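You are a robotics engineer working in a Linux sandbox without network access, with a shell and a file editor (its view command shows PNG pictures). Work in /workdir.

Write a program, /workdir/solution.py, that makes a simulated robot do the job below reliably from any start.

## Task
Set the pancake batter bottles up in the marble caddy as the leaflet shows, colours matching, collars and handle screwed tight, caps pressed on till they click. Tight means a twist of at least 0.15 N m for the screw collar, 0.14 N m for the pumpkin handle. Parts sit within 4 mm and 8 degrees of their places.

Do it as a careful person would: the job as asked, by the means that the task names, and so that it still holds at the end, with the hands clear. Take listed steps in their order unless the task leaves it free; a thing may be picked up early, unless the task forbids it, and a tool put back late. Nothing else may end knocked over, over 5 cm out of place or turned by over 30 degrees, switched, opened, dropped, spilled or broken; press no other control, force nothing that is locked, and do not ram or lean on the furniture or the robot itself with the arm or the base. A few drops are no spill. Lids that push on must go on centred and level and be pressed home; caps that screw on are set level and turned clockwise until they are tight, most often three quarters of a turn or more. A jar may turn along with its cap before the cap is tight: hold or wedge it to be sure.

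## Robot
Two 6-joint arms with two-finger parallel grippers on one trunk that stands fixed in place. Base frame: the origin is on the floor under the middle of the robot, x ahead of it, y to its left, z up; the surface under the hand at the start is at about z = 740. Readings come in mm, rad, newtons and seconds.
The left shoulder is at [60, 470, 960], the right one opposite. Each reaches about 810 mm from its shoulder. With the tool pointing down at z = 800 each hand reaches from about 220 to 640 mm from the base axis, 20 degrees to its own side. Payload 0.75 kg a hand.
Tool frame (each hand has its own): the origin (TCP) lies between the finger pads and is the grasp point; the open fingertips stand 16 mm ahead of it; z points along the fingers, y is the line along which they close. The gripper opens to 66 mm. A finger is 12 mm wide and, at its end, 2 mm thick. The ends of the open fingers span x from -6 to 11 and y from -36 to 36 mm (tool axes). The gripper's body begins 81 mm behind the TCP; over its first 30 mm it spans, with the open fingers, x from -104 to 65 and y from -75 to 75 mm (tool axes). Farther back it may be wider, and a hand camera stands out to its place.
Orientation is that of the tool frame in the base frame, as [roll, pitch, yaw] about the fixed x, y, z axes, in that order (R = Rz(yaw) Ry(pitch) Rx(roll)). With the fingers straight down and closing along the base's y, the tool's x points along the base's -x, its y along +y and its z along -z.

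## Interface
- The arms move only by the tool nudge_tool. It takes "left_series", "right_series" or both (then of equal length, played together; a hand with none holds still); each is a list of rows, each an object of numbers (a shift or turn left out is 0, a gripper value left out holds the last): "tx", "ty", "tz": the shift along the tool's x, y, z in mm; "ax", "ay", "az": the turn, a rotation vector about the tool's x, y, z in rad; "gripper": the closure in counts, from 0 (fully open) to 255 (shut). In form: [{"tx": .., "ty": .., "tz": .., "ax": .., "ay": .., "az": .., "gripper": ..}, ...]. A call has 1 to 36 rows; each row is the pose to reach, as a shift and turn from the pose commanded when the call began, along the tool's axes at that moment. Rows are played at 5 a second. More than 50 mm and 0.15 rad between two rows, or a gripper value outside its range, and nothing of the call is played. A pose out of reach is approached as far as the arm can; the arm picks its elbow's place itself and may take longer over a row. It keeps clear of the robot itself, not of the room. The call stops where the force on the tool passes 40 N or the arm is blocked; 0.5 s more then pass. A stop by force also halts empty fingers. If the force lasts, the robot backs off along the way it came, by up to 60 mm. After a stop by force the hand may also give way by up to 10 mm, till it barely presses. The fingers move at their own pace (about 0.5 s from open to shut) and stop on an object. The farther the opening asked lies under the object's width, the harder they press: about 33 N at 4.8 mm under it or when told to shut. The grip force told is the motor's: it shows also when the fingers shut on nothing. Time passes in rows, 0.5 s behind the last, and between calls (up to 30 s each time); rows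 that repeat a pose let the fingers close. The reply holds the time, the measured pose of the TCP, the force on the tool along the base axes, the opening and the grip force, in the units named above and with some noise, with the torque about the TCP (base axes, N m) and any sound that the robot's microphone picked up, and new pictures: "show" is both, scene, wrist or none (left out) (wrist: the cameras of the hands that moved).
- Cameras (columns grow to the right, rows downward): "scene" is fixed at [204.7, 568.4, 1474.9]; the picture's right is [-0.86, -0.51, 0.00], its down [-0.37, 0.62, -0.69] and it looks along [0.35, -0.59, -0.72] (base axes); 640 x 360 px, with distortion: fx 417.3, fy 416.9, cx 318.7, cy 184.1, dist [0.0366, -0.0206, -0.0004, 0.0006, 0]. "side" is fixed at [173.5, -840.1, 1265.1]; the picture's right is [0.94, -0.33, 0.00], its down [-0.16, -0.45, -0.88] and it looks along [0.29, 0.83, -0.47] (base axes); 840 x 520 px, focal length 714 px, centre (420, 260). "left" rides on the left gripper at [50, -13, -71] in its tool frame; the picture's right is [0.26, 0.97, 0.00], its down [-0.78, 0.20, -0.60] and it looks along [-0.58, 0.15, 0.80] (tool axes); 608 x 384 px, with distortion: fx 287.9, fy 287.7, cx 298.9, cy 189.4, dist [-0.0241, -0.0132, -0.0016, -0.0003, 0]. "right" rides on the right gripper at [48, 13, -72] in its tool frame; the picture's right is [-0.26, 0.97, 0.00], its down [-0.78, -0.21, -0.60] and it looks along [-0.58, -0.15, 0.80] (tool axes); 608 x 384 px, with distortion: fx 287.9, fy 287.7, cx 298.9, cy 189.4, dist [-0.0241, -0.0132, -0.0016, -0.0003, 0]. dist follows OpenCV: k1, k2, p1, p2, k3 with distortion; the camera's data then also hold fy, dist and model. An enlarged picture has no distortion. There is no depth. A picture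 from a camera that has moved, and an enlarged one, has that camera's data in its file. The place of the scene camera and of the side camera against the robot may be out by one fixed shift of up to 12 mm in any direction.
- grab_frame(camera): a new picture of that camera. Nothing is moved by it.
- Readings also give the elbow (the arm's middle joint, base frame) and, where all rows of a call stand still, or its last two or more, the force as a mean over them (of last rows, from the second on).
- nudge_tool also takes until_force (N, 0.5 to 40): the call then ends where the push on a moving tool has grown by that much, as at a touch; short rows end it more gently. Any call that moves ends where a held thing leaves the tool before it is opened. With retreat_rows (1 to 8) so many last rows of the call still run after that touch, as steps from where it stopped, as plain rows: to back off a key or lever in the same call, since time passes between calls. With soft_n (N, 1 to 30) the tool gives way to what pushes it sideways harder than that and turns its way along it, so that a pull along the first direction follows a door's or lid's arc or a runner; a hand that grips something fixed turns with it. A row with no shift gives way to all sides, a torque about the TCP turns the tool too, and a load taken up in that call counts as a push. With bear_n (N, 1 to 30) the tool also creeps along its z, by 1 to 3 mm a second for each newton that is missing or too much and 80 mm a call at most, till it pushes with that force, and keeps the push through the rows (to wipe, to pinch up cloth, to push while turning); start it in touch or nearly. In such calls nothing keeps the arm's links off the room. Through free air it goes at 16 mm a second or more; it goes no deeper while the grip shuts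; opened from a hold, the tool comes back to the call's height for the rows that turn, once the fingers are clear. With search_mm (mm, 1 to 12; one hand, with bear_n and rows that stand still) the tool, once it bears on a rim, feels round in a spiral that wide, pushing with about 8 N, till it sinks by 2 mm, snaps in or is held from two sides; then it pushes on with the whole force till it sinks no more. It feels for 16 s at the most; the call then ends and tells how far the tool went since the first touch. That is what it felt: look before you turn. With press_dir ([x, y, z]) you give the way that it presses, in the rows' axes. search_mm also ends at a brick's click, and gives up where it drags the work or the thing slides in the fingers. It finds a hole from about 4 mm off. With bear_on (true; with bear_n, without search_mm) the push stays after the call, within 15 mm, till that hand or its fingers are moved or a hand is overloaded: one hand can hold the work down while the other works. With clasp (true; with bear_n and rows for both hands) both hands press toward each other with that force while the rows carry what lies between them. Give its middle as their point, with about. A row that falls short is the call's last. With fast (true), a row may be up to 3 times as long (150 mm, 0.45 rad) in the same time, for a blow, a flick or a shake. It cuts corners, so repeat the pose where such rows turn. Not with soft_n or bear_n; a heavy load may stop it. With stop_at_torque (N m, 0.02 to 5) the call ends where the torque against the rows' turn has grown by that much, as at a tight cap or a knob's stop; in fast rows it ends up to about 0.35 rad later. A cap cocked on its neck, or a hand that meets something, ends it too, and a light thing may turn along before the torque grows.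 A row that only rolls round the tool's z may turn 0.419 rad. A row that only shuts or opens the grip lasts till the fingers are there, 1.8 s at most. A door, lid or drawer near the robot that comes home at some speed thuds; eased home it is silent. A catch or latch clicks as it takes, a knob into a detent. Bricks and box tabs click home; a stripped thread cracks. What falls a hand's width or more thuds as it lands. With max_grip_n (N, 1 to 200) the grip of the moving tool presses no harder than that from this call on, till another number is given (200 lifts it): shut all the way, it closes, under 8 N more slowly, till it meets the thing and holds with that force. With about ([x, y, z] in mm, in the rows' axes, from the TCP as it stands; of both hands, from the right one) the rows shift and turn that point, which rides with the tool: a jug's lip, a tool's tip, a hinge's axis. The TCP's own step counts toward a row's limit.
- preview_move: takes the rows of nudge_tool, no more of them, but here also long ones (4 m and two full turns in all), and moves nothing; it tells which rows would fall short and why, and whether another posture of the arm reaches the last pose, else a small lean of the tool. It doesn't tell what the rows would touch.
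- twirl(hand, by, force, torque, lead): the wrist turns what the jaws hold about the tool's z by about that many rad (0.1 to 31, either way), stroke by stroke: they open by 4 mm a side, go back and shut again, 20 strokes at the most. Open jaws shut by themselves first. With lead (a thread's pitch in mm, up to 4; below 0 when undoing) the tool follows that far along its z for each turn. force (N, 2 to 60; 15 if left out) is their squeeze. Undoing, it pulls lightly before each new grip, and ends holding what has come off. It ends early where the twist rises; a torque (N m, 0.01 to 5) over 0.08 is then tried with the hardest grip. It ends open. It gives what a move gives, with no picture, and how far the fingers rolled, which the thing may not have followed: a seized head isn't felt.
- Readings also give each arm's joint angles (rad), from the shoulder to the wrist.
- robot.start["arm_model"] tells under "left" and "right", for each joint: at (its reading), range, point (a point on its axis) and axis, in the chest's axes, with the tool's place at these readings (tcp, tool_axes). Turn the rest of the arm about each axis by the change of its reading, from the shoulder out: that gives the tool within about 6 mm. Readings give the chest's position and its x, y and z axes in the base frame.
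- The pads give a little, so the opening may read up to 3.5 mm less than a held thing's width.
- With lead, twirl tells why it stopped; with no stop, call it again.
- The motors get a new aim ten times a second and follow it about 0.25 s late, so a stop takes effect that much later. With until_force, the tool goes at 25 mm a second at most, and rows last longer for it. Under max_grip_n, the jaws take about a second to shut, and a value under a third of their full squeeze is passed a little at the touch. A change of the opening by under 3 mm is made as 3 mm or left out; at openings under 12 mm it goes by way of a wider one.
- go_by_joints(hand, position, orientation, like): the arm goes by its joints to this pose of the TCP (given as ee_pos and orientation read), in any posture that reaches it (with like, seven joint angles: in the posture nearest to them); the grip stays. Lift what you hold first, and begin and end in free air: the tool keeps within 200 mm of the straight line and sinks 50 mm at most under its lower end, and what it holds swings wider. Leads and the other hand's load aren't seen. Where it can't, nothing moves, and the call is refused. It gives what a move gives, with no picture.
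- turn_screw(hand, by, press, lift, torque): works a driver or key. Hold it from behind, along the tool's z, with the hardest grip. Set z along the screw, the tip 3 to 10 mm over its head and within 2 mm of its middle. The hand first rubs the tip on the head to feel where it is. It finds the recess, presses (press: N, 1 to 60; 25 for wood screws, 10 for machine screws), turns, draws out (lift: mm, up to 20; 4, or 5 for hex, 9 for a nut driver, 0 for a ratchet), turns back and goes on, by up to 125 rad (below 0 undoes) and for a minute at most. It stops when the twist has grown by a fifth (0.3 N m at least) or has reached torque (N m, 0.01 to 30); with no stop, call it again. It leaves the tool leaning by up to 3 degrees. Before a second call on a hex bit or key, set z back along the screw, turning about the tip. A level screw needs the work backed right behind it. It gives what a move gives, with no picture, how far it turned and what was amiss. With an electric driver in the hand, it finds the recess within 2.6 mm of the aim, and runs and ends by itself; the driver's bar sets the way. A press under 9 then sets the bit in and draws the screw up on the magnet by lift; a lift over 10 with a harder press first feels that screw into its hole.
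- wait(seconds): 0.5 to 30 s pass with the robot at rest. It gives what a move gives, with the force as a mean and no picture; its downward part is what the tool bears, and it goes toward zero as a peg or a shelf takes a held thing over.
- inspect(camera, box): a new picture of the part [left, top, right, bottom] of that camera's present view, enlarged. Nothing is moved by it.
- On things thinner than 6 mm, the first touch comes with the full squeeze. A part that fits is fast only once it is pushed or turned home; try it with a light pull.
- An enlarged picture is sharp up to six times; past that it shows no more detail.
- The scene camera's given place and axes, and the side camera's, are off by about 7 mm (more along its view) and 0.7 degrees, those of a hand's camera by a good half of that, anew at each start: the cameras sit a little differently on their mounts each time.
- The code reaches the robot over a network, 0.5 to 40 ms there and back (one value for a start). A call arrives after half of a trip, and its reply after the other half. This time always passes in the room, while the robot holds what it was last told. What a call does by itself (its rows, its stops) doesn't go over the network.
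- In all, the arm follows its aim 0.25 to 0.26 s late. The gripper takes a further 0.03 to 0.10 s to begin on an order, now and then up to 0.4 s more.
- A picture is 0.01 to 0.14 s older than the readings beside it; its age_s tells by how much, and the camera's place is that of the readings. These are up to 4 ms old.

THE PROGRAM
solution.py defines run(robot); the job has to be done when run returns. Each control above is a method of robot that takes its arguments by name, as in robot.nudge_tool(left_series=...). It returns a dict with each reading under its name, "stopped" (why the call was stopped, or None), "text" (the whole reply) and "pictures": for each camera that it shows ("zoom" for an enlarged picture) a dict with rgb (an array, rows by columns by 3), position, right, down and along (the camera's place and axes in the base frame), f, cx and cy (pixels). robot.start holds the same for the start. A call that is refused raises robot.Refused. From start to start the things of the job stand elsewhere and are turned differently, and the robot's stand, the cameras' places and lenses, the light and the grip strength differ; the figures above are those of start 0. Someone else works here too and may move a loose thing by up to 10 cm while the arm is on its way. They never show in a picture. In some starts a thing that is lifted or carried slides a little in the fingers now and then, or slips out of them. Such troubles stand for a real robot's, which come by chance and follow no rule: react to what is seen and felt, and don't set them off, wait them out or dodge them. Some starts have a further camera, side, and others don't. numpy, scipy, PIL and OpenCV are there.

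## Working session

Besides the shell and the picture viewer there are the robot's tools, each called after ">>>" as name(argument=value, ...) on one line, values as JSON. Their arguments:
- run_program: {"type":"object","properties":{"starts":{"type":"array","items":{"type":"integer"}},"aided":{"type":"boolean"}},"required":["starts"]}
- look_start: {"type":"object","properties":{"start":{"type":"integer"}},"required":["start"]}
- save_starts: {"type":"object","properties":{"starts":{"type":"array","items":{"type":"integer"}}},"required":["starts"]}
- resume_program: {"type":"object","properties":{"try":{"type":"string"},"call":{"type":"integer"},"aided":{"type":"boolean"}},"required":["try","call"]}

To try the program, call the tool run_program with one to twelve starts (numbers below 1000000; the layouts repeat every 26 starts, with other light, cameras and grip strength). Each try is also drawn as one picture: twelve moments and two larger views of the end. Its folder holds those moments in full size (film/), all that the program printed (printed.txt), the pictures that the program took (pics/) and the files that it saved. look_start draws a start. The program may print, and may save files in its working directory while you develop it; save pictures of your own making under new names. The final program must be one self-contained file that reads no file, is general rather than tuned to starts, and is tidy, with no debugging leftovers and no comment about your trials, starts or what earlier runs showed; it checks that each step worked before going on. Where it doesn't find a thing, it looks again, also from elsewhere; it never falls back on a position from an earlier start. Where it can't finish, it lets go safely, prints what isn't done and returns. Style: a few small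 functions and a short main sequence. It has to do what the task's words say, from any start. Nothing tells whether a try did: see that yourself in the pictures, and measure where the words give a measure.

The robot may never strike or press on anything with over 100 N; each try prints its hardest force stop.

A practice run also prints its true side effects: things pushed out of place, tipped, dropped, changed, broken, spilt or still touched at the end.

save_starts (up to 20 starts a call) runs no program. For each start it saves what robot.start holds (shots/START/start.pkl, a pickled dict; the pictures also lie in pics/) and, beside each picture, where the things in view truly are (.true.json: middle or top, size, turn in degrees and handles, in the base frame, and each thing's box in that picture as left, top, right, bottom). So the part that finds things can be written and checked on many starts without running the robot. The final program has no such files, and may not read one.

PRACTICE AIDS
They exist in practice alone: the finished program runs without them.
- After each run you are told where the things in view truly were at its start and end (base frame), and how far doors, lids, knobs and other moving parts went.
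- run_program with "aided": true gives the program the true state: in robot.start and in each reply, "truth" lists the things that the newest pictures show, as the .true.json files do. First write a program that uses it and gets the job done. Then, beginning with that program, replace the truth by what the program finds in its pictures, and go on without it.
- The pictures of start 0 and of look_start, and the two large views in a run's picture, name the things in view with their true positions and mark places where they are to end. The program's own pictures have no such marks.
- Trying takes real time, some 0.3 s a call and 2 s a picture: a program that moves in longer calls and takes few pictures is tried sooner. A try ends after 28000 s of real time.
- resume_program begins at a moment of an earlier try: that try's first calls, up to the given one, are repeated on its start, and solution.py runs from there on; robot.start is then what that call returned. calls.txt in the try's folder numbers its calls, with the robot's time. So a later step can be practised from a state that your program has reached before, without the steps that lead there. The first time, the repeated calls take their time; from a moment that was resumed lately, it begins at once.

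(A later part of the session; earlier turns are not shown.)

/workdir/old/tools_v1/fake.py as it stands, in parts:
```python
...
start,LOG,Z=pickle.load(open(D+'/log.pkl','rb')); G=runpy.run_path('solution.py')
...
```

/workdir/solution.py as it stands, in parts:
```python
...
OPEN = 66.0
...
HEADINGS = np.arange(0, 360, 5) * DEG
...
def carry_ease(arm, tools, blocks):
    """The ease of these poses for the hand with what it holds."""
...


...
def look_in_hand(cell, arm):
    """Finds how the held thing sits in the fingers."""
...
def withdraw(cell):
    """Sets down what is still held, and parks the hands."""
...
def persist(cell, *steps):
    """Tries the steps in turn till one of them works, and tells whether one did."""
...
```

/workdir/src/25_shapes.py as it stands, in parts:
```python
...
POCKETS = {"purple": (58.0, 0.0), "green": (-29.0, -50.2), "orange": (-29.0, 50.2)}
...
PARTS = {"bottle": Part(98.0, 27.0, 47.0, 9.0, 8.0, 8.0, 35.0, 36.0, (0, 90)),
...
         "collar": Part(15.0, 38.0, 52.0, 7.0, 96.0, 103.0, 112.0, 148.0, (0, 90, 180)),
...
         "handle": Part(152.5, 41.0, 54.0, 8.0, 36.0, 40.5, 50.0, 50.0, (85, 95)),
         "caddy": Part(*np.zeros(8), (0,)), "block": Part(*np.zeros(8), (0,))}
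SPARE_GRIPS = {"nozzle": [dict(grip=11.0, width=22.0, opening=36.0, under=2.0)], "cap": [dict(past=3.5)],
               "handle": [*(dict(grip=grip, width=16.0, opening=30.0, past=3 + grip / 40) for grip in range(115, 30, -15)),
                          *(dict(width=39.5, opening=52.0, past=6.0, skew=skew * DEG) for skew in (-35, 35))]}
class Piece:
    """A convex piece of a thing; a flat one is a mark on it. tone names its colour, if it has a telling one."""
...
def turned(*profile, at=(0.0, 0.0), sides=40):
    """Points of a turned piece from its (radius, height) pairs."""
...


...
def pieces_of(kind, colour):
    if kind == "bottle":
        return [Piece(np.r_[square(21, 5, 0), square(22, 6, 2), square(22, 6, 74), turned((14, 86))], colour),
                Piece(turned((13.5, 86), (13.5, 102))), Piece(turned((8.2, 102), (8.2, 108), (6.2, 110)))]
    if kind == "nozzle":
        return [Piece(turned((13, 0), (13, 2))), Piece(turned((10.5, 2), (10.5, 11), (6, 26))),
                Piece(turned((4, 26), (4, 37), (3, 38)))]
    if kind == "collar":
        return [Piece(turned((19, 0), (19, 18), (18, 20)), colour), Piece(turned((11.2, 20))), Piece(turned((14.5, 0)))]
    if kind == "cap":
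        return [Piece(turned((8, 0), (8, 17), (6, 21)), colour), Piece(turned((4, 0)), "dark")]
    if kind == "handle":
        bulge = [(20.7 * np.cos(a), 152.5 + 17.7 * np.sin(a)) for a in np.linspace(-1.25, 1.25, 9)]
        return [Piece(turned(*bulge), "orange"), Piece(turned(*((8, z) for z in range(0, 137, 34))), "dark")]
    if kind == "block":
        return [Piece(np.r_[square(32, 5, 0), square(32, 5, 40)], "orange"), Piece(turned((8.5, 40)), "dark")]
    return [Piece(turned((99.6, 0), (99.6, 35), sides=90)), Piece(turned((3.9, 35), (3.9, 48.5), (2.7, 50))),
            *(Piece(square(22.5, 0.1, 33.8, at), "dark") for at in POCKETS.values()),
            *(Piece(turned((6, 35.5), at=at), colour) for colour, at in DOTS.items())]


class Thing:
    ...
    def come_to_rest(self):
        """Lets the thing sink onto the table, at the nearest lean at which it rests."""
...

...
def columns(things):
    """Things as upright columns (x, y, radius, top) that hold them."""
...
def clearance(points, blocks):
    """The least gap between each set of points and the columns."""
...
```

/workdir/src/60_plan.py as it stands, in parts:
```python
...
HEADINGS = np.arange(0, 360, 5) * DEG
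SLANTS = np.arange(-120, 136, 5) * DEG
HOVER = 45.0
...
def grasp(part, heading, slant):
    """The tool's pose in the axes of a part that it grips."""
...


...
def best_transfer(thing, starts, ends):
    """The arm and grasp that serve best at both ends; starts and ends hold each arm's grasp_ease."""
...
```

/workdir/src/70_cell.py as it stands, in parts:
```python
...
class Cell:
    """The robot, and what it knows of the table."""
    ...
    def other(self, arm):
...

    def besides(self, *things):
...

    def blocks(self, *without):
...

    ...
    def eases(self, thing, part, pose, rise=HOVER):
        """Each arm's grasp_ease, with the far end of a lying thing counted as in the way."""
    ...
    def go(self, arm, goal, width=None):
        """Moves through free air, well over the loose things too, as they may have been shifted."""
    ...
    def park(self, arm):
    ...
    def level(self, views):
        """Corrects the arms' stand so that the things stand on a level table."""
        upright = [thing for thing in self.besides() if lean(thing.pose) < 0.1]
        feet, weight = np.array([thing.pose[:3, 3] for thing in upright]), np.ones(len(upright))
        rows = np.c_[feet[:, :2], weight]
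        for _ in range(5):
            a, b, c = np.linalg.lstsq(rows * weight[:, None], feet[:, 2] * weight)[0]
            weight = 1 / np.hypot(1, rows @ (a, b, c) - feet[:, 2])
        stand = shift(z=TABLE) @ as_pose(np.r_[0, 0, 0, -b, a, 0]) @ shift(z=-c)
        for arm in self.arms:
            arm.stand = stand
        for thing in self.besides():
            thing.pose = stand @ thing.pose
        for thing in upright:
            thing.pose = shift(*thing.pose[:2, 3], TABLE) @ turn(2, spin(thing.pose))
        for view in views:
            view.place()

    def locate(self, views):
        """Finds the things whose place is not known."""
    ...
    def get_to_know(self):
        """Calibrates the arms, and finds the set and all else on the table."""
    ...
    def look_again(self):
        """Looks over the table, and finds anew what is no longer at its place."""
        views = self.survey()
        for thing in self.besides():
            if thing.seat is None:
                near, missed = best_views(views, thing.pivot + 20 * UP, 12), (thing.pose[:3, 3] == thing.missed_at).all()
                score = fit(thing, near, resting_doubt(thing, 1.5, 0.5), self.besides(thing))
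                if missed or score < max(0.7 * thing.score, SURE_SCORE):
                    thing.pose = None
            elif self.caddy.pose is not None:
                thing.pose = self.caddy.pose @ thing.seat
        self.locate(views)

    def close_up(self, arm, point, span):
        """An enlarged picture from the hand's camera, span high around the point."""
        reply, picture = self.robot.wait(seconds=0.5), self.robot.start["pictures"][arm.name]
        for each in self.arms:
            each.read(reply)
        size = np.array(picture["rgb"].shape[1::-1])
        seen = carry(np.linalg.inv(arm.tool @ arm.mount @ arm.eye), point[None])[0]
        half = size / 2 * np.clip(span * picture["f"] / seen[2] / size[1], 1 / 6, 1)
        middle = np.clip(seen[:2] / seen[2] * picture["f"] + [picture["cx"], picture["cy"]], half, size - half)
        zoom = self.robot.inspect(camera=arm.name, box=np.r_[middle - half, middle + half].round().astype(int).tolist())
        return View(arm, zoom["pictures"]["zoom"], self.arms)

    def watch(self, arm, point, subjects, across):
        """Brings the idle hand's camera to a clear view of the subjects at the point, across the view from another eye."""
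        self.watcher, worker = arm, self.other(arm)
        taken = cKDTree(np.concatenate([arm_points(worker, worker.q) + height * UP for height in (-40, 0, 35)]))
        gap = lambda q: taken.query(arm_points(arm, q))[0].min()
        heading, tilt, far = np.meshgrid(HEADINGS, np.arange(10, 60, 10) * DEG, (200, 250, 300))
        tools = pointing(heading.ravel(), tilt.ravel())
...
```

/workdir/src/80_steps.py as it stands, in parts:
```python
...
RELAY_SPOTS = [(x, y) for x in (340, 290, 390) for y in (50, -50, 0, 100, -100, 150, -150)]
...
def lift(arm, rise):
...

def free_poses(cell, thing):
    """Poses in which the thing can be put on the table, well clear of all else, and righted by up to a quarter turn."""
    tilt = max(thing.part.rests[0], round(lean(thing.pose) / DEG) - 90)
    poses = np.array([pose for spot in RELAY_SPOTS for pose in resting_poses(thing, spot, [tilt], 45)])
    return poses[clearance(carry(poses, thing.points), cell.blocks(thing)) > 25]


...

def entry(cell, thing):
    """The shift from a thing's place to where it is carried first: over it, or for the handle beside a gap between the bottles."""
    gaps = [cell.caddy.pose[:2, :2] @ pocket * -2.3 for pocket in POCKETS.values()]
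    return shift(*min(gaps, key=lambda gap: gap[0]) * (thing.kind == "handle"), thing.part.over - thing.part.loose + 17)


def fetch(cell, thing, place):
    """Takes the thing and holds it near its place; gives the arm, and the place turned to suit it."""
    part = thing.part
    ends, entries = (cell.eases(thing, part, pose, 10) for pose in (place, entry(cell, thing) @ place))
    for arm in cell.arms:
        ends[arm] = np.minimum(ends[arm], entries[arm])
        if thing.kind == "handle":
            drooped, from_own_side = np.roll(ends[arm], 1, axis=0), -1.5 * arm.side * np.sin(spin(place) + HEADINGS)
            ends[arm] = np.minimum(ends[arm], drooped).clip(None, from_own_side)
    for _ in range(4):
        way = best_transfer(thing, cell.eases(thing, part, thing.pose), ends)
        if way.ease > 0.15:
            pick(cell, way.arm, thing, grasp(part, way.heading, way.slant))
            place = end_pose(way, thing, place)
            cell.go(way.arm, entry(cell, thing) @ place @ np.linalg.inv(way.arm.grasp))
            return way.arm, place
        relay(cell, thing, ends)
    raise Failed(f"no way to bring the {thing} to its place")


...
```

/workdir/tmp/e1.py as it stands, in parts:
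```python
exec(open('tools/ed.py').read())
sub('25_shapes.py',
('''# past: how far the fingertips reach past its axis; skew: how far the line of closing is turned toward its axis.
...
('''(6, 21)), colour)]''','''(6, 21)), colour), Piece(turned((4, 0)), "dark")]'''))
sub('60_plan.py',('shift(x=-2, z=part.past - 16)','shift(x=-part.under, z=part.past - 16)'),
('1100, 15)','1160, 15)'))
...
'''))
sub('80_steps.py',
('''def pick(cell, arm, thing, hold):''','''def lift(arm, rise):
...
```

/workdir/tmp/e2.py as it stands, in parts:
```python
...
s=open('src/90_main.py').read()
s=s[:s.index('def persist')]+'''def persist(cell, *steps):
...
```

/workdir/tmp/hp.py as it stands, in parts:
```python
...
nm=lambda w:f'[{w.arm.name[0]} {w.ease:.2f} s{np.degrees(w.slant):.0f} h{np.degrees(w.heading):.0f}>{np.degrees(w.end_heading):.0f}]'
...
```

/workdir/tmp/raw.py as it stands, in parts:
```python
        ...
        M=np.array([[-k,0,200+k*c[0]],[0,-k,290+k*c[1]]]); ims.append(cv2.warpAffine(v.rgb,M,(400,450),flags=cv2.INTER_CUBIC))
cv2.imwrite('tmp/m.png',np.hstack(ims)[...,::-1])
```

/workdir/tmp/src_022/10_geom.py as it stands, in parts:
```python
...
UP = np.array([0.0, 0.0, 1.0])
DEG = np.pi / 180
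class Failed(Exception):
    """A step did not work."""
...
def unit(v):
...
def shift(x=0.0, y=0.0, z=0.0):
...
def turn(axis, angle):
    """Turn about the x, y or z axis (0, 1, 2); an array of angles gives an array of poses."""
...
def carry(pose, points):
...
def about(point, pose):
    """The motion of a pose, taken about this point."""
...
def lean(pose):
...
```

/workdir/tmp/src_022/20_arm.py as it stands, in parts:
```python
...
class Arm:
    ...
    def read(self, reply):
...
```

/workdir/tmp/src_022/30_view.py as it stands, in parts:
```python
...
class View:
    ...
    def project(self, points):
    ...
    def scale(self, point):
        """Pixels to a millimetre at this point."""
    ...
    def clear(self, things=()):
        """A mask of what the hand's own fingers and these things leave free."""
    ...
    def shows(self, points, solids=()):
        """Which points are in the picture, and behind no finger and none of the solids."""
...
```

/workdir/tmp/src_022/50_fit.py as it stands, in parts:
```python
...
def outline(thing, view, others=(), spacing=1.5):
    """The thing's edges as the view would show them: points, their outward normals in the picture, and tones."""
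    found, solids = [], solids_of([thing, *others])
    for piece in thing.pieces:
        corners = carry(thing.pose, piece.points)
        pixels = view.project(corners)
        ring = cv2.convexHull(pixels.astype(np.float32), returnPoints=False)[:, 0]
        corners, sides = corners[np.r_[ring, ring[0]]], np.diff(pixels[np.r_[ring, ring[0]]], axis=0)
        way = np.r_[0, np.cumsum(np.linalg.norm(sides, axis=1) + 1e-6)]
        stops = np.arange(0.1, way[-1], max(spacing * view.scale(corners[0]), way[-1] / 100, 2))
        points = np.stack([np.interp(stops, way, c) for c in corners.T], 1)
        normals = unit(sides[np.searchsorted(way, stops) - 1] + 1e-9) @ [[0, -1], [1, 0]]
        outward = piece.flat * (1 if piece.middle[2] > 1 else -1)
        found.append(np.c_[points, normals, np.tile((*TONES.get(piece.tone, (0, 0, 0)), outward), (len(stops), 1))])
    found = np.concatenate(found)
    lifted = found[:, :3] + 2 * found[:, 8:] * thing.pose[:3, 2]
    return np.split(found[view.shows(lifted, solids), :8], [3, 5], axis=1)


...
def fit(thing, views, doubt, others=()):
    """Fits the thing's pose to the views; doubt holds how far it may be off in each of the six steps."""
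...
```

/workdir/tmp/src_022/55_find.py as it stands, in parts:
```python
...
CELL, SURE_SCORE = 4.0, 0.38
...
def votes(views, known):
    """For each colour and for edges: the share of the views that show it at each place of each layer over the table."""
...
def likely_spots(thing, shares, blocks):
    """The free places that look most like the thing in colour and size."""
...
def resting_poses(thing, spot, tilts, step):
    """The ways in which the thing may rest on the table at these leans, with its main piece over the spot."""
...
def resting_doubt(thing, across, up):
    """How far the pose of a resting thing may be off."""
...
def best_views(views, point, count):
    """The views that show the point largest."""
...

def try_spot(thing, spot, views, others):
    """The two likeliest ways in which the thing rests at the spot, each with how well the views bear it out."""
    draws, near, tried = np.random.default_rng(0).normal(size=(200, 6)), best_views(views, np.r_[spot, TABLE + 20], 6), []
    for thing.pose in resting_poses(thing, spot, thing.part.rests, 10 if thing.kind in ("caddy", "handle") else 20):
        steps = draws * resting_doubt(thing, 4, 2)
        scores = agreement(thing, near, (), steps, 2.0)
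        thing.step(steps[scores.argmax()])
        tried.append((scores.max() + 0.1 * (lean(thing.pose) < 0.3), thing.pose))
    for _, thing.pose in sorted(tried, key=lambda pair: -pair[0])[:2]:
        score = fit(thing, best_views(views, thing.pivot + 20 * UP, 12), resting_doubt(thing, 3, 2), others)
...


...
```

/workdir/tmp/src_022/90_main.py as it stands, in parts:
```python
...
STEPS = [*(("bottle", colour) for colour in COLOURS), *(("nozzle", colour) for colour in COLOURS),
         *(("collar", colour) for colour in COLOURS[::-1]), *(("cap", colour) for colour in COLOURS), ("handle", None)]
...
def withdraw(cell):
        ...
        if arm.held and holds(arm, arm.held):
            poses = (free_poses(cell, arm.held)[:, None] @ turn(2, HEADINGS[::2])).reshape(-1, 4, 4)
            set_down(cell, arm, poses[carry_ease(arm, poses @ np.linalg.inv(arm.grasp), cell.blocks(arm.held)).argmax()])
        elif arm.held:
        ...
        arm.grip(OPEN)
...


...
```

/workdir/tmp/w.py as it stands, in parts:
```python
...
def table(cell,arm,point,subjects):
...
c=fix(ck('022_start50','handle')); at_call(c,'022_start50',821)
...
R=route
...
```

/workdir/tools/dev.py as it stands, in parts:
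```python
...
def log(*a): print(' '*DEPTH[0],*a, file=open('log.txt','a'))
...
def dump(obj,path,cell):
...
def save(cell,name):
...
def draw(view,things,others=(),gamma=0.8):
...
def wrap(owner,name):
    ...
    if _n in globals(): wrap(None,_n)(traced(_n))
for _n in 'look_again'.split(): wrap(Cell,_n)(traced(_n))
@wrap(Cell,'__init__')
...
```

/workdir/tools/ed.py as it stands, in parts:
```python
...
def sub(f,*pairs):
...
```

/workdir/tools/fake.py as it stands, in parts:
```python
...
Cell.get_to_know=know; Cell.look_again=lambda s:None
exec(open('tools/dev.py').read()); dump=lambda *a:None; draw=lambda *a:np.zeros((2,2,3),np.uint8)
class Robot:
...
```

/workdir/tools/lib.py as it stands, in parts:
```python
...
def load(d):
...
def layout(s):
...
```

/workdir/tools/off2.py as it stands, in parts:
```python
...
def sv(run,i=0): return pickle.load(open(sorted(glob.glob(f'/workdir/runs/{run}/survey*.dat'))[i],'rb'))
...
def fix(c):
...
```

```bash
cd /workdir; cat > tmp/lie.py <<'E'
import sys
src=open('/workdir/tmp/hp.py').read().split("if __name__")[0]; exec(src)
rng=np.random.default_rng(int(sys.argv[1]))
LOG=[]
def pick(cell,arm,thing,hold): arm.held,arm.grasp=thing,np.linalg.inv(hold)
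def set_down(cell,arm,pose):
    t=arm.held; t.pose=pose; arm.held=None; t.part=PARTS[t.kind]; t.come_to_rest(); LOG.append(f'{t.pose[:2,3].round()} l{lean(t.pose)/DEG:.0f}')
_e=end_pose
def end_pose(way,t,p): LOG.append(nm(way)); return _e(way,t,p)
Cell.go=lambda *a,**k:None
for k in range(int(sys.argv[2])):
  for kind,tilt in eval(sys.argv[3]):
    S=rng.integers(26); arms,things,blocks=layout(S); r=R(); r.start=pickle.load(open(f'/workdir/shots/{S}/start.pkl','rb')); c=Cell(r); c.clutter=blocks
    for t in c.things:
        o=[o for o in things if (o.kind,o.colour)==(t.kind,t.colour)][0]; things.remove(o); t.pose=o.pose
    n=rng.integers(3); idx=[i for i,s in enumerate(STEPS) if s[0]==kind][n]
    for kd,col in STEPS[:idx]:
        t=[t for t in c.things if t.kind==kd and t.colour in(col,None) and t.seat is None][0]; t.seat=shift(*POCKETS[col],t.part.home); t.pose=c.caddy.pose@t.seat
    col=STEPS[idx][1]; t=[t for t in c.things if t.kind==kind and t.colour in(col,None) and t.seat is None][0]
    while 1:
        spot=t.pose[:2,3]+rng.normal(size=2)*40; P=list(resting_poses(t,spot,[tilt],5)); P=P[rng.integers(len(P))]
        if clearance(carry(P,t.points),c.blocks(t))>5: break
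    t.pose=P; LOG.clear(); t0=time.time()
    try: fetch(c,t,c.caddy.pose@shift(*POCKETS[col],t.part.loose)); res='ok'
    except Failed as e: res='FAIL'
    print(kind,tilt,'S',S,spot.round(),f'h{np.degrees(np.arctan2(P[1,2],P[0,2])):.0f}',res,*LOG,f'{time.time()-t0:.0f}s',flush=True)
E
(python tmp/lie.py 1 10 "[('cap',90),('nozzle',104)]" > tmp/a.txt 2>&1 & python tmp/lie.py 2 5 "[('bottle',90),('collar',90),('collar',180),('cap',180)]" > tmp/b.txt 2>&1; wait); sort tmp/a.txt tmp/b.txt | cut -c1-200
```

```text
bottle 90 S 17 [628. 363.] h-25 FAIL 6s
bottle 90 S 19 [328.  27.] h60 ok [l 0.73 s50 h0>0] 0s
bottle 90 S 2 [408. 275.] h75 ok [l 0.07 s65 h345>255] [ 340. -100.] l0 [r 1.06 s25 h220>40] 9s
bottle 90 S 21 [609. 240.] h160 FAIL 4s
bottle 90 S 5 [801. 319.] h-150 FAIL 4s
cap 180 S 10 [ 442. -169.] h0 FAIL 17s
cap 180 S 11 [ 508. -308.] h0 FAIL 17s
cap 180 S 12 [ 350. -125.] h0 FAIL 16s
cap 180 S 22 [ 609. -158.] h0 FAIL 17s
cap 180 S 7 [384. -33.] h0 FAIL 14s
cap 90 S 1 [400. -14.] h-95 ok [r 0.42 s55 h0>45] [340.  50.] l0 [l 1.06 s30 h165>325] 7s
cap 90 S 11 [ 650. -330.] h130 ok [r 0.42 s55 h0>45] [340.  50.] l0 [r 0.86 s45 h45>20] 6s
cap 90 S 12 [ 369. -240.] h95 ok [r 0.42 s55 h0>45] [340.  50.] l0 [r 1.06 s25 h0>45] 6s
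cap 90 S 12 [ 400. -238.] h-65 ok [r 0.42 s55 h0>45] [340.  50.] l0 [r 1.06 s25 h0>45] 7s
cap 90 S 13 [ 526. -301.] h180 ok [r 0.37 s50 h0>40] [340.  50.] l0 [l 1.07 s15 h0>325] 7s
cap 90 S 18 [637. -69.] h150 FAIL 4s
cap 90 S 3 [ 532. -172.] h135 ok [r 0.42 s55 h0>45] [340.  50.] l0 [l 1.01 s40 h170>325] 6s
cap 90 S 4 [ 413. -128.] h-75 ok [r 0.42 s55 h0>45] [340.  50.] l0 [r 1.06 s20 h5>40] 7s
cap 90 S 5 [ 533. -102.] h-130 ok [r 0.31 s55 h0>45] [340.  50.] l0 [l 1.07 s15 h0>325] 7s
cap 90 S 6 [ 623. -208.] h-50 FAIL 3s
collar 180 S 11 [ 591. -266.] h0 FAIL 15s
collar 180 S 12 [ 430. -257.] h0 FAIL 17s
collar 180 S 21 [423. -58.] h0 FAIL 18s
collar 180 S 22 [410. 184.] h0 FAIL 12s
collar 180 S 8 [ 554. -206.] h0 FAIL 13s
collar 90 S 13 [ 647. -199.] h115 FAIL 3s
collar 90 S 16 [278.  28.] h145 FAIL 4s
collar 90 S 2 [ 364. -340.] h-145 ok [r 0.73 s50 h350>0] 0s
collar 90 S 2 [ 653. -451.] h100 ok [r 0.62 s50 h345>0] 0s
collar 90 S 25 [ 356. -128.] h-115 ok [r 0.54 s50 h350>75] 0s
nozzle 104 S 1 [ 255. -121.] h-155 FAIL 23s
nozzle 104 S 10 [ 300. -174.] h70 ok [r 0.69 s65 h0>0] [ 290. -150.] l0 [r 1.06 s35 h345>50] 41s
nozzle 104 S 14 [ 350. -131.] h-50 FAIL 18s
nozzle 104 S 16 [ 359. -101.] h-85 ok [r 0.56 s65 h0>355] [340. 100.] l0 [l 1.08 s20 h200>315] 34s
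nozzle 104 S 19 [ 501. -190.] h-170 ok [r 0.51 s65 h0>355] [340. 100.] l0 [l 1.08 s20 h200>315] 36s
nozzle 104 S 23 [ 647. -286.] h-75 FAIL 25s
nozzle 104 S 24 [665. -89.] h110 FAIL 18s
nozzle 104 S 25 [ 409. -285.] h-100 ok [r 0.69 s65 h0>0] [ 290. -150.] l0 [r 0.99 s40 h345>40] 25s
nozzle 104 S 5 [340.  12.] h110 ok [l 0.27 s70 h5>355] [290. 100.] l0 [l 1.13 s20 h10>325] 29s
nozzle 104 S 6 [ 497. -235.] h165 ok [r 0.69 s65 h0>355] [340. 100.] l0 [l 1.08 s20 h200>315] 39s
```

```bash
cd /workdir; cat > tmp/e2.py <<'E'
exec(open('tools/ed.py').read())
s=open('src/80_steps.py').read()
a=s.index('def free_poses'); b=s.index('def entry')
s=s[:a]+'''def free_poses(cell, thing, tilt):
    """Poses at this lean in which the thing can be put on the table, well clear of all else."""
    poses = np.array([pose for spot in RELAY_SPOTS for pose in resting_poses(thing, spot, [tilt], 45)])
    return poses[clearance(carry(poses, thing.points), cell.blocks(thing)) > 25]


def landings(thing):
    """The leans at which to set the thing down: righted by up to a quarter turn, or else as it is."""
    tilt = round(lean(thing.pose) / DEG)
    return max(thing.part.rests[0], tilt - 90), tilt


def relay(cell, thing, ends):
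    """Moves the thing to a spot from which a hand can bring it to its place, or at least right it. Any grip will do for this."""
    grips = [thing.part, *(thing.part._replace(**change) for change in SPARE_GRIPS.get(thing.kind, ()))]
    grips = {grip: cell.eases(thing, grip, thing.pose) for grip in grips}
    grip = max(grips, key=lambda grip: min(np.max(list(grips[grip].values())), 0.9) - abs(grip.grip - 100) / 500)
    for tilt in landings(thing):
        found = []
        for pose in free_poses(cell, thing, tilt):
            there = cell.eases(thing, grip, pose)
            first = best_transfer(thing, grips[grip], there)
            if first.ease > -0.15:
                second = best_transfer(thing, cell.eases(thing, thing.part, pose), ends)
                righting = max(table[np.abs(SLANTS) < 1].max() for table in there.values())
                found.append((first.merit + (second.merit + 2 if second.ease > 0.15 else righting), first, pose))
        if found:
            _, way, pose = max(found, key=lambda each: each[0])
            thing.part = grip
            pick(cell, way.arm, thing, grasp(grip, way.heading, way.slant))
            return set_down(cell, way.arm, end_pose(way, thing, pose))
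    raise Failed(f"no way to take up the {thing}")


'''+s[b:]
open('src/80_steps.py','w').write(s)
sub('90_main.py',('free_poses(cell, arm.held)[:, None]','free_poses(cell, arm.held, landings(arm.held)[0])[:, None]'))
sub('60_plan.py',('np.arange(-120, 136, 5)','np.arange(-120, 151, 5)'))
sub('25_shapes.py',('''"cap": [dict(past=3.5)],
''','''
               "collar": [dict(grip=10.0, past=4.0)], "cap": [dict(grip=10.5, past=3.5)],
'''),('under=2.0)], \n','under=2.0)],\n'))
sub('80_steps.py',('''    for _ in range(4):
        way = best_transfer''','''    for _ in range(5):
        way = best_transfer'''))
E
python tmp/e2.py
(python tmp/lie.py 1 10 "[('cap',90),('nozzle',104)]" > tmp/a.txt 2>&1 & python tmp/lie.py 2 5 "[('bottle',90),('collar',90),('collar',180),('cap',180)]" > tmp/b.txt 2>&1; wait); sort tmp/a.txt tmp/b.txt | cut -c1-220
```

```text
bottle 90 S 17 [628. 363.] h-25 FAIL 19s
bottle 90 S 19 [328.  27.] h60 ok [l 0.73 s50 h0>0] 0s
bottle 90 S 2 [408. 275.] h75 ok [l 0.07 s65 h345>255] [ 340. -100.] l0 [r 1.06 s25 h220>40] 7s
bottle 90 S 21 [609. 240.] h160 ok [l 0.48 s-95 h175>175] [290.  50.] l90 [l 0.73 s50 h355>355] 21s
bottle 90 S 5 [801. 319.] h-150 FAIL 6s
cap 180 S 10 [ 442. -169.] h0 ok [r 0.05 s140 h40>0] [331.  41.] l90 [l 0.42 s55 h40>230] [340.  50.] l0 [r 1.00 s40 h180>40] 26s
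cap 180 S 11 [ 508. -308.] h0 ok [r 0.05 s140 h55>0] [331.  41.] l90 [l 0.42 s55 h55>215] [340.  50.] l0 [r 1.06 s20 h250>35] 25s
cap 180 S 12 [ 350. -125.] h0 ok [r 0.05 s140 h10>0] [331.  41.] l90 [l 0.42 s55 h10>245] [340.  50.] l0 [l 1.05 s35 h0>320] 29s
cap 180 S 22 [ 609. -158.] h0 ok [r 0.05 s140 h115>0] [340.  37.] l90 [l 0.42 s55 h115>260] [340.  50.] l0 [l 1.07 s15 h60>325] 31s
cap 180 S 7 [384. -33.] h0 ok [r 0.05 s140 h55>0] [349. -59.] l90 [r 0.42 s55 h55>45] [340.  50.] l0 [r 1.06 s25 h35>45] 31s
cap 90 S 1 [400. -14.] h-95 ok [r 0.42 s55 h0>45] [340.  50.] l0 [l 1.06 s30 h165>325] 6s
cap 90 S 11 [ 650. -330.] h130 ok [r 0.42 s55 h0>45] [340.  50.] l0 [r 0.86 s45 h45>20] 5s
cap 90 S 12 [ 369. -240.] h95 ok [r 0.42 s55 h0>45] [340.  50.] l0 [r 1.06 s25 h0>45] 6s
cap 90 S 12 [ 400. -238.] h-65 ok [r 0.42 s55 h0>45] [340.  50.] l0 [r 1.06 s25 h0>45] 7s
cap 90 S 13 [ 526. -301.] h180 ok [r 0.37 s50 h0>40] [340.  50.] l0 [l 1.07 s15 h0>325] 6s
cap 90 S 18 [637. -69.] h150 FAIL 22s
cap 90 S 3 [ 532. -172.] h135 ok [r 0.42 s55 h0>45] [340.  50.] l0 [l 1.01 s40 h170>325] 6s
cap 90 S 4 [ 413. -128.] h-75 ok [r 0.42 s55 h0>45] [340.  50.] l0 [r 1.06 s20 h5>40] 5s
cap 90 S 5 [ 533. -102.] h-130 ok [r 0.33 s55 h0>45] [340.  50.] l0 [l 1.07 s15 h0>325] 4s
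cap 90 S 6 [ 623. -208.] h-50 ok [r 0.11 s-105 h185>180] [340.  37.] l90 [l 0.42 s55 h5>230] [340.  50.] l0 [r 1.06 s20 h185>40] 42s
collar 180 S 11 [ 591. -266.] h0 ok [r 0.76 s140 h190>10] [ 290. -163.] l90 [r 0.73 s50 h180>0] 20s
collar 180 S 12 [ 430. -257.] h0 ok [r 0.95 s145 h10>0] [340.  87.] l90 [l 0.65 s50 h10>280] 26s
collar 180 S 21 [423. -58.] h0 ok [r 0.95 s145 h65>0] [340.  87.] l90 [l 0.73 s50 h65>0] 28s
collar 180 S 22 [410. 184.] h0 ok [l 0.76 s140 h115>350] [290. 163.] l90 [l 0.73 s50 h125>0] 18s
collar 180 S 8 [ 554. -206.] h0 ok [r 0.95 s145 h85>0] [340.  87.] l90 [l 0.73 s50 h85>325] 21s
collar 90 S 13 [ 647. -199.] h115 ok [r -0.07 s60 h335>40] [340.  50.] l0 [l 1.06 s30 h160>345] 5s
collar 90 S 16 [278.  28.] h145 ok [l 1.09 s-90 h180>180] [290. 137.] l90 [l 0.73 s50 h0>0] 40s
collar 90 S 2 [ 364. -340.] h-145 ok [r 0.73 s50 h350>0] 0s
collar 90 S 2 [ 653. -451.] h100 ok [r 0.62 s50 h345>0] 0s
collar 90 S 25 [ 356. -128.] h-115 ok [r 0.54 s50 h350>75] 0s
nozzle 104 S 1 [ 255. -121.] h-155 ok [r 1.05 s-120 h180>180] [340.  -1.] l104 [l 0.69 s65 h0>0] [340. 150.] l0 [l 1.08 s20 h5>315] 73s
nozzle 104 S 10 [ 300. -174.] h70 ok [r 0.69 s65 h0>0] [ 290. -150.] l0 [r 1.06 s35 h345>50] 39s
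nozzle 104 S 14 [ 350. -131.] h-50 ok [r 0.47 s135 h0>0] [340.  49.] l104 [l 0.69 s65 h0>5] [ 340. -100.] l0 [r 1.07 s25 h25>45] 61s
nozzle 104 S 16 [ 359. -101.] h-85 ok [r 0.56 s65 h0>355] [340. 100.] l0 [l 1.08 s20 h200>315] 28s
nozzle 104 S 19 [ 501. -190.] h-170 ok [r 0.51 s65 h0>355] [340. 100.] l0 [l 1.08 s20 h200>315] 35s
nozzle 104 S 23 [ 647. -286.] h-75 ok [r 0.36 s-105 h190>180] [340. -49.] l104 [r 0.69 s65 h10>0] [ 290. -100.] l0 [r 0.99 s40 h345>40] 67s
nozzle 104 S 24 [665. -89.] h110 FAIL 29s
nozzle 104 S 25 [ 409. -285.] h-100 ok [r 0.69 s65 h0>0] [ 290. -150.] l0 [r 0.99 s40 h345>40] 23s
nozzle 104 S 5 [340.  12.] h110 ok [l 0.27 s70 h5>355] [290. 100.] l0 [l 1.13 s20 h10>325] 26s
nozzle 104 S 6 [ 497. -235.] h165 ok [r 0.69 s65 h0>355] [340. 100.] l0 [l 1.08 s20 h200>315] 30s
```

```bash
cd /workdir; diff -rq src tmp/src_022; sed -n 1,20p src/25_shapes.py | cut -c1-170; cat > tmp/fl.py <<'E'
exec(open('/workdir/tools/off2.py').read())
for run,i,kind,spot in (('022_start29',1,'cap',(332,53)),('022_start29',2,'cap',(332,53)),('022_start29',3,'cap',(332,53)),('022_start27',1,'nozzle',(553,275)),('022_start27',2,'nozzle',(553,275)),('022_start27',3,'nozzle',(553,275))):
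    c,views=sv(run,i); fix(c)
    t=[t for t in c.things if t.kind==kind and t.seat is None][0]; t.pose=None; t.missed_at=np.zeros(3); oth=c.besides(t)
    out=[]
    for sc,p in list(try_spot(t,np.array(spot,float),views,oth)):
        out.append(f'{sc:.2f} l{lean(p)/DEG:.0f} h{np.degrees(np.arctan2(p[1,2],p[0,2])):.0f}')
        if lean(p)>1 and lean(p)<2.5:
            t.pose=about(carry(p,t.pieces[0].middle[None])[0],turn(2,np.pi))@p; s2=fit(t,best_views(views,t.pivot+20*UP,12),resting_doubt(t,3,2),oth); out.append(f'(flip {s2:.2f})')
    sh=votes(views,oth); spots=likely_spots(t,sh,columns(oth)); rank=np.argmin(np.linalg.norm(spots-spot,axis=1))
    print(run,i,kind,*out,'rank',rank,spots[rank])
E
python tmp/fl.py
```

```text
Files src/25_shapes.py and tmp/src_022/25_shapes.py differ
Files src/60_plan.py and tmp/src_022/60_plan.py differ
Files src/70_cell.py and tmp/src_022/70_cell.py differ
Files src/80_steps.py and tmp/src_022/80_steps.py differ
Files src/90_main.py and tmp/src_022/90_main.py differ
# ---------------------------------------------------------------- shapes

TONES = {"purple": (0.3, -1.0, 0.7), "green": (-0.4, 1.0, -0.6), "orange": (0.8, -0.3, -0.5), "dark": (-0.3, -0.3, -0.3)}
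COLOURS = ("purple", "green", "orange")
POCKETS = {"purple": (58.0, 0.0), "green": (-29.0, -50.2), "orange": (-29.0, 50.2)}
DOTS = {"purple": (58.5, 36.8), "green": (-64.6, -35.1), "orange": (-64.6, 35.1)}

# grip: the height on its axis at which a part is gripped; width: its width there; opening: that of the fingers round it;
# past: how far the fingertips reach past its axis; under: how far below the TCP the fingers take it;
# skew: how far the line of closing is turned toward its axis.
# Heights of its foot in the caddy: home in the end, loose when just set on, lip where it can catch, over all beneath it.
# rests: the leans, in degrees, at which it can come to rest on the table.
Part = namedtuple("Part", "grip width opening past home loose lip over rests under skew", defaults=[2.0, 0.0])
PARTS = {"bottle": Part(98.0, 27.0, 47.0, 9.0, 8.0, 8.0, 35.0, 36.0, (0, 90)),
         "nozzle": Part(34.5, 8.0, 28.0, 5.0, 110.0, 110.0, 118.0, 118.0, (0, 104), 4.0),
         "collar": Part(15.0, 38.0, 52.0, 7.0, 96.0, 103.0, 112.0, 148.0, (0, 90, 180)),
         "cap": Part(13.0, 16.0, 36.0, 6.5, 136.3, 137.3, 148.0, 148.0, (0, 90, 180)),
         "handle": Part(152.5, 41.0, 54.0, 8.0, 36.0, 40.5, 50.0, 50.0, (85, 95)),
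         "caddy": Part(*np.zeros(8), (0,)), "block": Part(*np.zeros(8), (0,))}
SPARE_GRIPS = {"nozzle": [dict(grip=11.0, width=22.0, opening=36.0, under=2.0)],
022_start29 1 cap 0.77 l90 h13 (flip 0.80) 0.80 l90 h-171 (flip 0.77) rank 0 [320.  52.]
022_start29 2 cap 0.64 l90 h180 (flip 0.63) 0.72 l90 h-32 (flip 0.72) rank 0 [320.  52.]
022_start29 3 cap 0.56 l0 h50 0.75 l90 h11 (flip 0.76) rank 0 [320.  52.]
022_start27 1 nozzle 0.51 l104 h71 (flip 0.13) 0.51 l104 h72 (flip 0.15) rank 0 [552. 288.]
022_start27 2 nozzle 0.54 l104 h70 (flip 0.12) 0.53 l104 h70 (flip 0.14) rank 0 [552. 284.]
022_start27 3 nozzle 0.48 l104 h89 (flip 0.17) 0.56 l104 h71 (flip 0.18) rank 0 [552. 284.]
```

```bash
cd /workdir; cat > tmp/fl2.py <<'E'
exec(open('/workdir/tools/off2.py').read())
rows=[]
for i in (1,2):
    c,views=sv('022_start29',i); p=np.array([322,52,748.]); row=[]
    for v in best_views(views,p,8):
        u=v.project(p[None])[0]; s=v.scale(p); h=22*s
        M=np.array([[2*h/150,0,u[0]-h],[0,2*h/150,u[1]-h]]); im=cv2.warpAffine(v.rgb,M,(150,150),flags=cv2.WARP_INVERSE_MAP|cv2.INTER_CUBIC)
        d=v.eye-p; cv2.putText(im,f'{np.degrees(np.arctan2(d[1],d[0])):.0f}/{np.degrees(np.arcsin(unit(d)[2])):.0f} {s:.1f}',(2,12),0,0.4,(255,0,0)); row.append(im)
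    rows.append(np.hstack(row))
cv2.imwrite('tmp/m.png',np.vstack(rows)[...,::-1])
E
python tmp/fl2.py
```

```text
Traceback (most recent call last):
  File "/workdir/tmp/fl2.py", line 10, in <module>
    cv2.imwrite('tmp/m.png',np.vstack(rows)[...,::-1])
                            ~~~~~~~~~^^^^^^
ValueError: all the input array dimensions except for the concatenation axis must match exactly, but along dimension 1, the array at index 0 has size 750 and the array at index 1 has size 300
```

View /workdir/tmp/m.png

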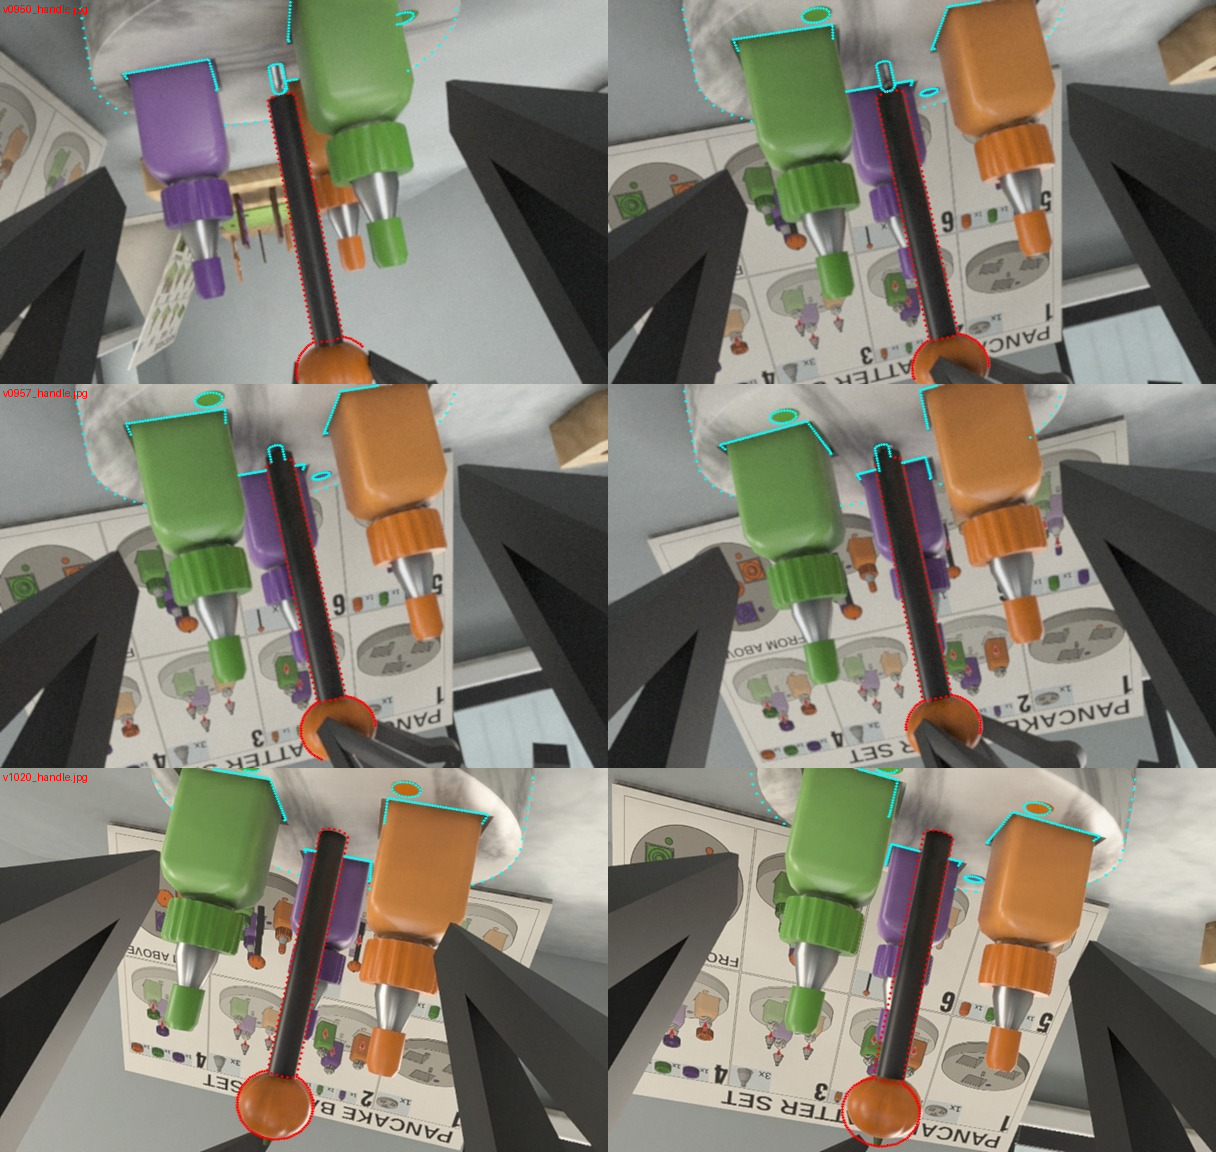

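```bash
cd /workdir; sed -i 's/    rows.append(np.hstack(row))/    rows.append(np.hstack(row+[np.zeros((150,150,3),np.uint8)]*(8-len(row))))/; s/for i in (1,2):/for i in (1,2,3):/' tmp/fl2.py; cat >> tmp/fl2.py <<'E'
for i in (0,1,2):
    c,views=sv('022_start29',i); xs,ys=np.arange(760,190,-60),np.arange(560,-1,-56)
    P=np.array([(x,y,750.) for x in xs for y in ys]); n=sum(v.shows(P).astype(int) for v in views).reshape(len(xs),len(ys))
    print('survey',i,'y',ys)
    for x,r in zip(xs,n): print(x,r)
E
python tmp/fl2.py
```

```text
survey 0 y [560 504 448 392 336 280 224 168 112  56   0]
760 [ 7  8  9 12 11 12 14 12 12 10 10]
700 [ 8 10 10 11 14 13 13 13 14 13 10]
640 [ 8  9 11 12 14 13 13 13 14 15 15]
580 [ 8  9  9 10 10 10 10 11 12 15 13]
520 [ 6  3  5  6  7  6 10 11 10 10 10]
460 [ 5  5  6  6  6  6  7 10  9  8  9]
400 [2 4 4 5 5 4 7 8 9 9 6]
340 [2 3 4 6 6 6 5 5 6 6 6]
280 [1 2 3 3 4 5 5 3 3 3 4]
220 [1 0 0 0 0 2 2 2 1 4 4]
survey 1 y [560 504 448 392 336 280 224 168 112  56   0]
760 [10 10 12 13 13 17 15 14 12 11 13]
700 [ 8 10 11 12 14 14 15 13 14 13 15]
640 [ 9 10 10 11 11 13 16 15 14 16 15]
580 [ 8  7  7  9  9 10 12 12 13 14 14]
520 [ 4  7  7  8  9  9  9 10 11 11 10]
460 [ 2  4  5  7  7  6  7 10 10 10  8]
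400 [4 5 6 6 7 5 5 6 8 7 7]
340 [2 2 4 4 5 4 5 5 7 6 5]
280 [1 1 1 1 1 3 4 4 3 5 6]
220 [1 1 1 1 1 3 3 2 3 4 6]
survey 2 y [560 504 448 392 336 280 224 168 112  56   0]
760 [ 7 10 10 12 12 11  9 11 11 11 12]
700 [ 6 11 10 13 12 11 12 11 12 10 11]
640 [ 7 11 11 13 10 10 12 13 11 11 12]
580 [ 8  9 10 10 10  8  8 10 10  9 10]
520 [ 6  8  7  6  7  7 10  9  7  9  8]
460 [4 3 3 4 6 7 7 8 9 8 8]
400 [3 3 4 4 3 4 7 8 7 5 2]
340 [3 4 4 5 4 5 4 3 3 4 3]
280 [3 4 4 5 5 2 2 2 3 2 3]
220 [3 3 3 2 2 2 2 1 1 3 4]
```

View /workdir/tmp/m.png

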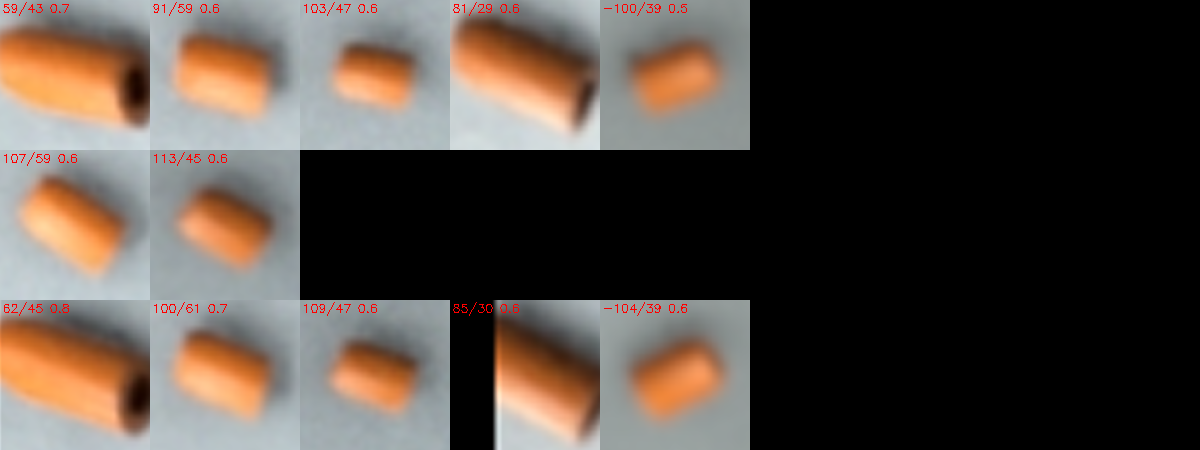

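```bash
cd /workdir; cat > tmp/e3.py <<'E'
exec(open('tools/ed.py').read())
sub('25_shapes.py',('Piece(turned((4, 0)), "dark")','Piece(turned((4.7, 0)), "dark")'))
sub('50_fit.py',('''        outward = piece.flat * (1 if piece.middle[2] > 1 else -1)
''','''        on_top = piece.flat and piece.middle[2] > 1
'''),('(0, 0, 0)), outward)','(0, 0, 0)), on_top)'))
sub('55_find.py',('''def try_spot(thing, spot, views, others):
    """The two likeliest ways''','''def try_spot(thing, spot, views, others, count=2):
    """The likeliest ways'''),('-pair[0])[:2]:','-pair[0])[:count]:'))
sub('70_cell.py',('''                thing.pose = self.caddy.pose @ thing.seat
        self.locate(views)
''','''                thing.pose = self.caddy.pose @ thing.seat
        lost = [thing for thing in self.things if thing.pose is None and thing.kind in ("nozzle", "collar", "cap")]
        self.locate(views)
        for thing in lost:
            if thing.pose is not None:
                self.examine(thing)

    def examine(self, thing):
        """Sees from close by, and from two sides, which way up a small thing has come to rest."""
        point, views = carry(thing.pose, thing.pieces[0].middle[None])[0], []
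        arm = self.arms[int(point[1] < 0)]
        self.park(self.other(arm))
        for _ in range(2):
            self.watch(arm, point + 10 * UP, [thing], views[-1].eye if views else point + UP)
            views.append(self.close_up(arm, point, 80))
        self.park(arm)
        known, found = thing.pose, list(try_spot(thing, point[:2], views, self.besides(thing), 10))
        score, thing.pose = max(found, key=lambda pair: pair[0])
        if score < SURE_SCORE:
            thing.pose, thing.missed_at = None, known[:3, 3]
'''))
sub('tools/dev.py',("for _n in 'look_again'.split()","for _n in 'look_again examine'.split()"),
('''BASE=[]
''','''@wrap(None,'try_spot')
def _(f,t,spot,views,others,count=2):
    if count==2: return f(t,spot,views,others)
    QUIET[0]+=1; r=list(f(t,spot,views,others,count)); QUIET[0]-=1; r.sort(key=lambda p:-p[0]); t.pose=r[0][1]; c=CELL_[0]
    log('examined',t,[f'{s:.2f} l{lean(p)/DEG:.0f} h{np.degrees(np.arctan2(p[1,2],p[0,2])):.0f}' for s,p in r[:7]])
    tag=f'x{c.robot.n:04}_{t.kind}'; cv2.imwrite(tag+'.jpg',np.hstack([draw(v,[t],others) for v in views])[...,::-1],[1,92]); dump((views,t,spot,list(others)),tag+'.dat',c)
    return r
BASE=[]
'''))
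E
python tmp/e3.py; cat > tools/drop.py <<'E'


# dev test: drop parts on purpose, then recover them as far as hovering over their place
def spill(cell,thing,rng):
    starts=cell.eases(thing,thing.part,thing.pose); way=best_transfer(thing,starts,starts); arm=way.arm
    pick(cell,arm,thing,grasp(thing.part,way.heading,way.slant))
    poses=np.array([shift(z=12)@p for p in free_poses(cell,thing,70)]); poses=(poses[:,None]@turn(2,HEADINGS[::3])).reshape(-1,4,4)
    e=carry_ease(arm,poses@np.linalg.inv(arm.grasp),cell.blocks(thing)); ok=np.flatnonzero(e>0.5)
    cell.go(arm,poses[rng.choice(ok)]@np.linalg.inv(arm.grasp)); arm.grip(OPEN); lift(arm,30)
def run(robot):
    cell=Cell(robot); rng=np.random.default_rng(int(abs(robot.start['left_ee_pos'][0])*10))
    try:
        cell.get_to_know()
        for kind in open('/workdir/tmp/drop').read().split():
            thing=[t for t in cell.things if t.kind==kind][rng.integers(3)]; log('#### drop',thing)
            try: spill(cell,thing,rng)
            except (Failed,ValueError) as e: log('spill failed',e)
            def again(cell):
                withdraw(cell); cell.look_again(); save(cell,'found')
                t=max([t for t in cell.besides() if t.kind==kind],key=lambda t:lean(t.pose)+0.1*(t is thing)); t.part=PARTS[kind]
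                log('   state',t,t.pose[:3,3].round(),lean(t.pose)/DEG)
                arm,place=fetch(cell,t,cell.caddy.pose@shift(*POCKETS[t.colour or 'green'],t.part.loose+20)); look_in_hand(cell,arm); log('#### fetched',t,'lean',lean(t.pose)/DEG); withdraw(cell)
            persist(cell,*[again]*3)
        withdraw(cell)
    except Exception: log(traceback.format_exc()); print(traceback.format_exc()[-200:])
E
echo "cap nozzle collar bottle" > tmp/drop; tools/build.sh tools/dev.py tools/drop.py; python -m py_compile solution.py && python tools/fake.py 2>&1 | tail -2
```

```text
(no output)
```

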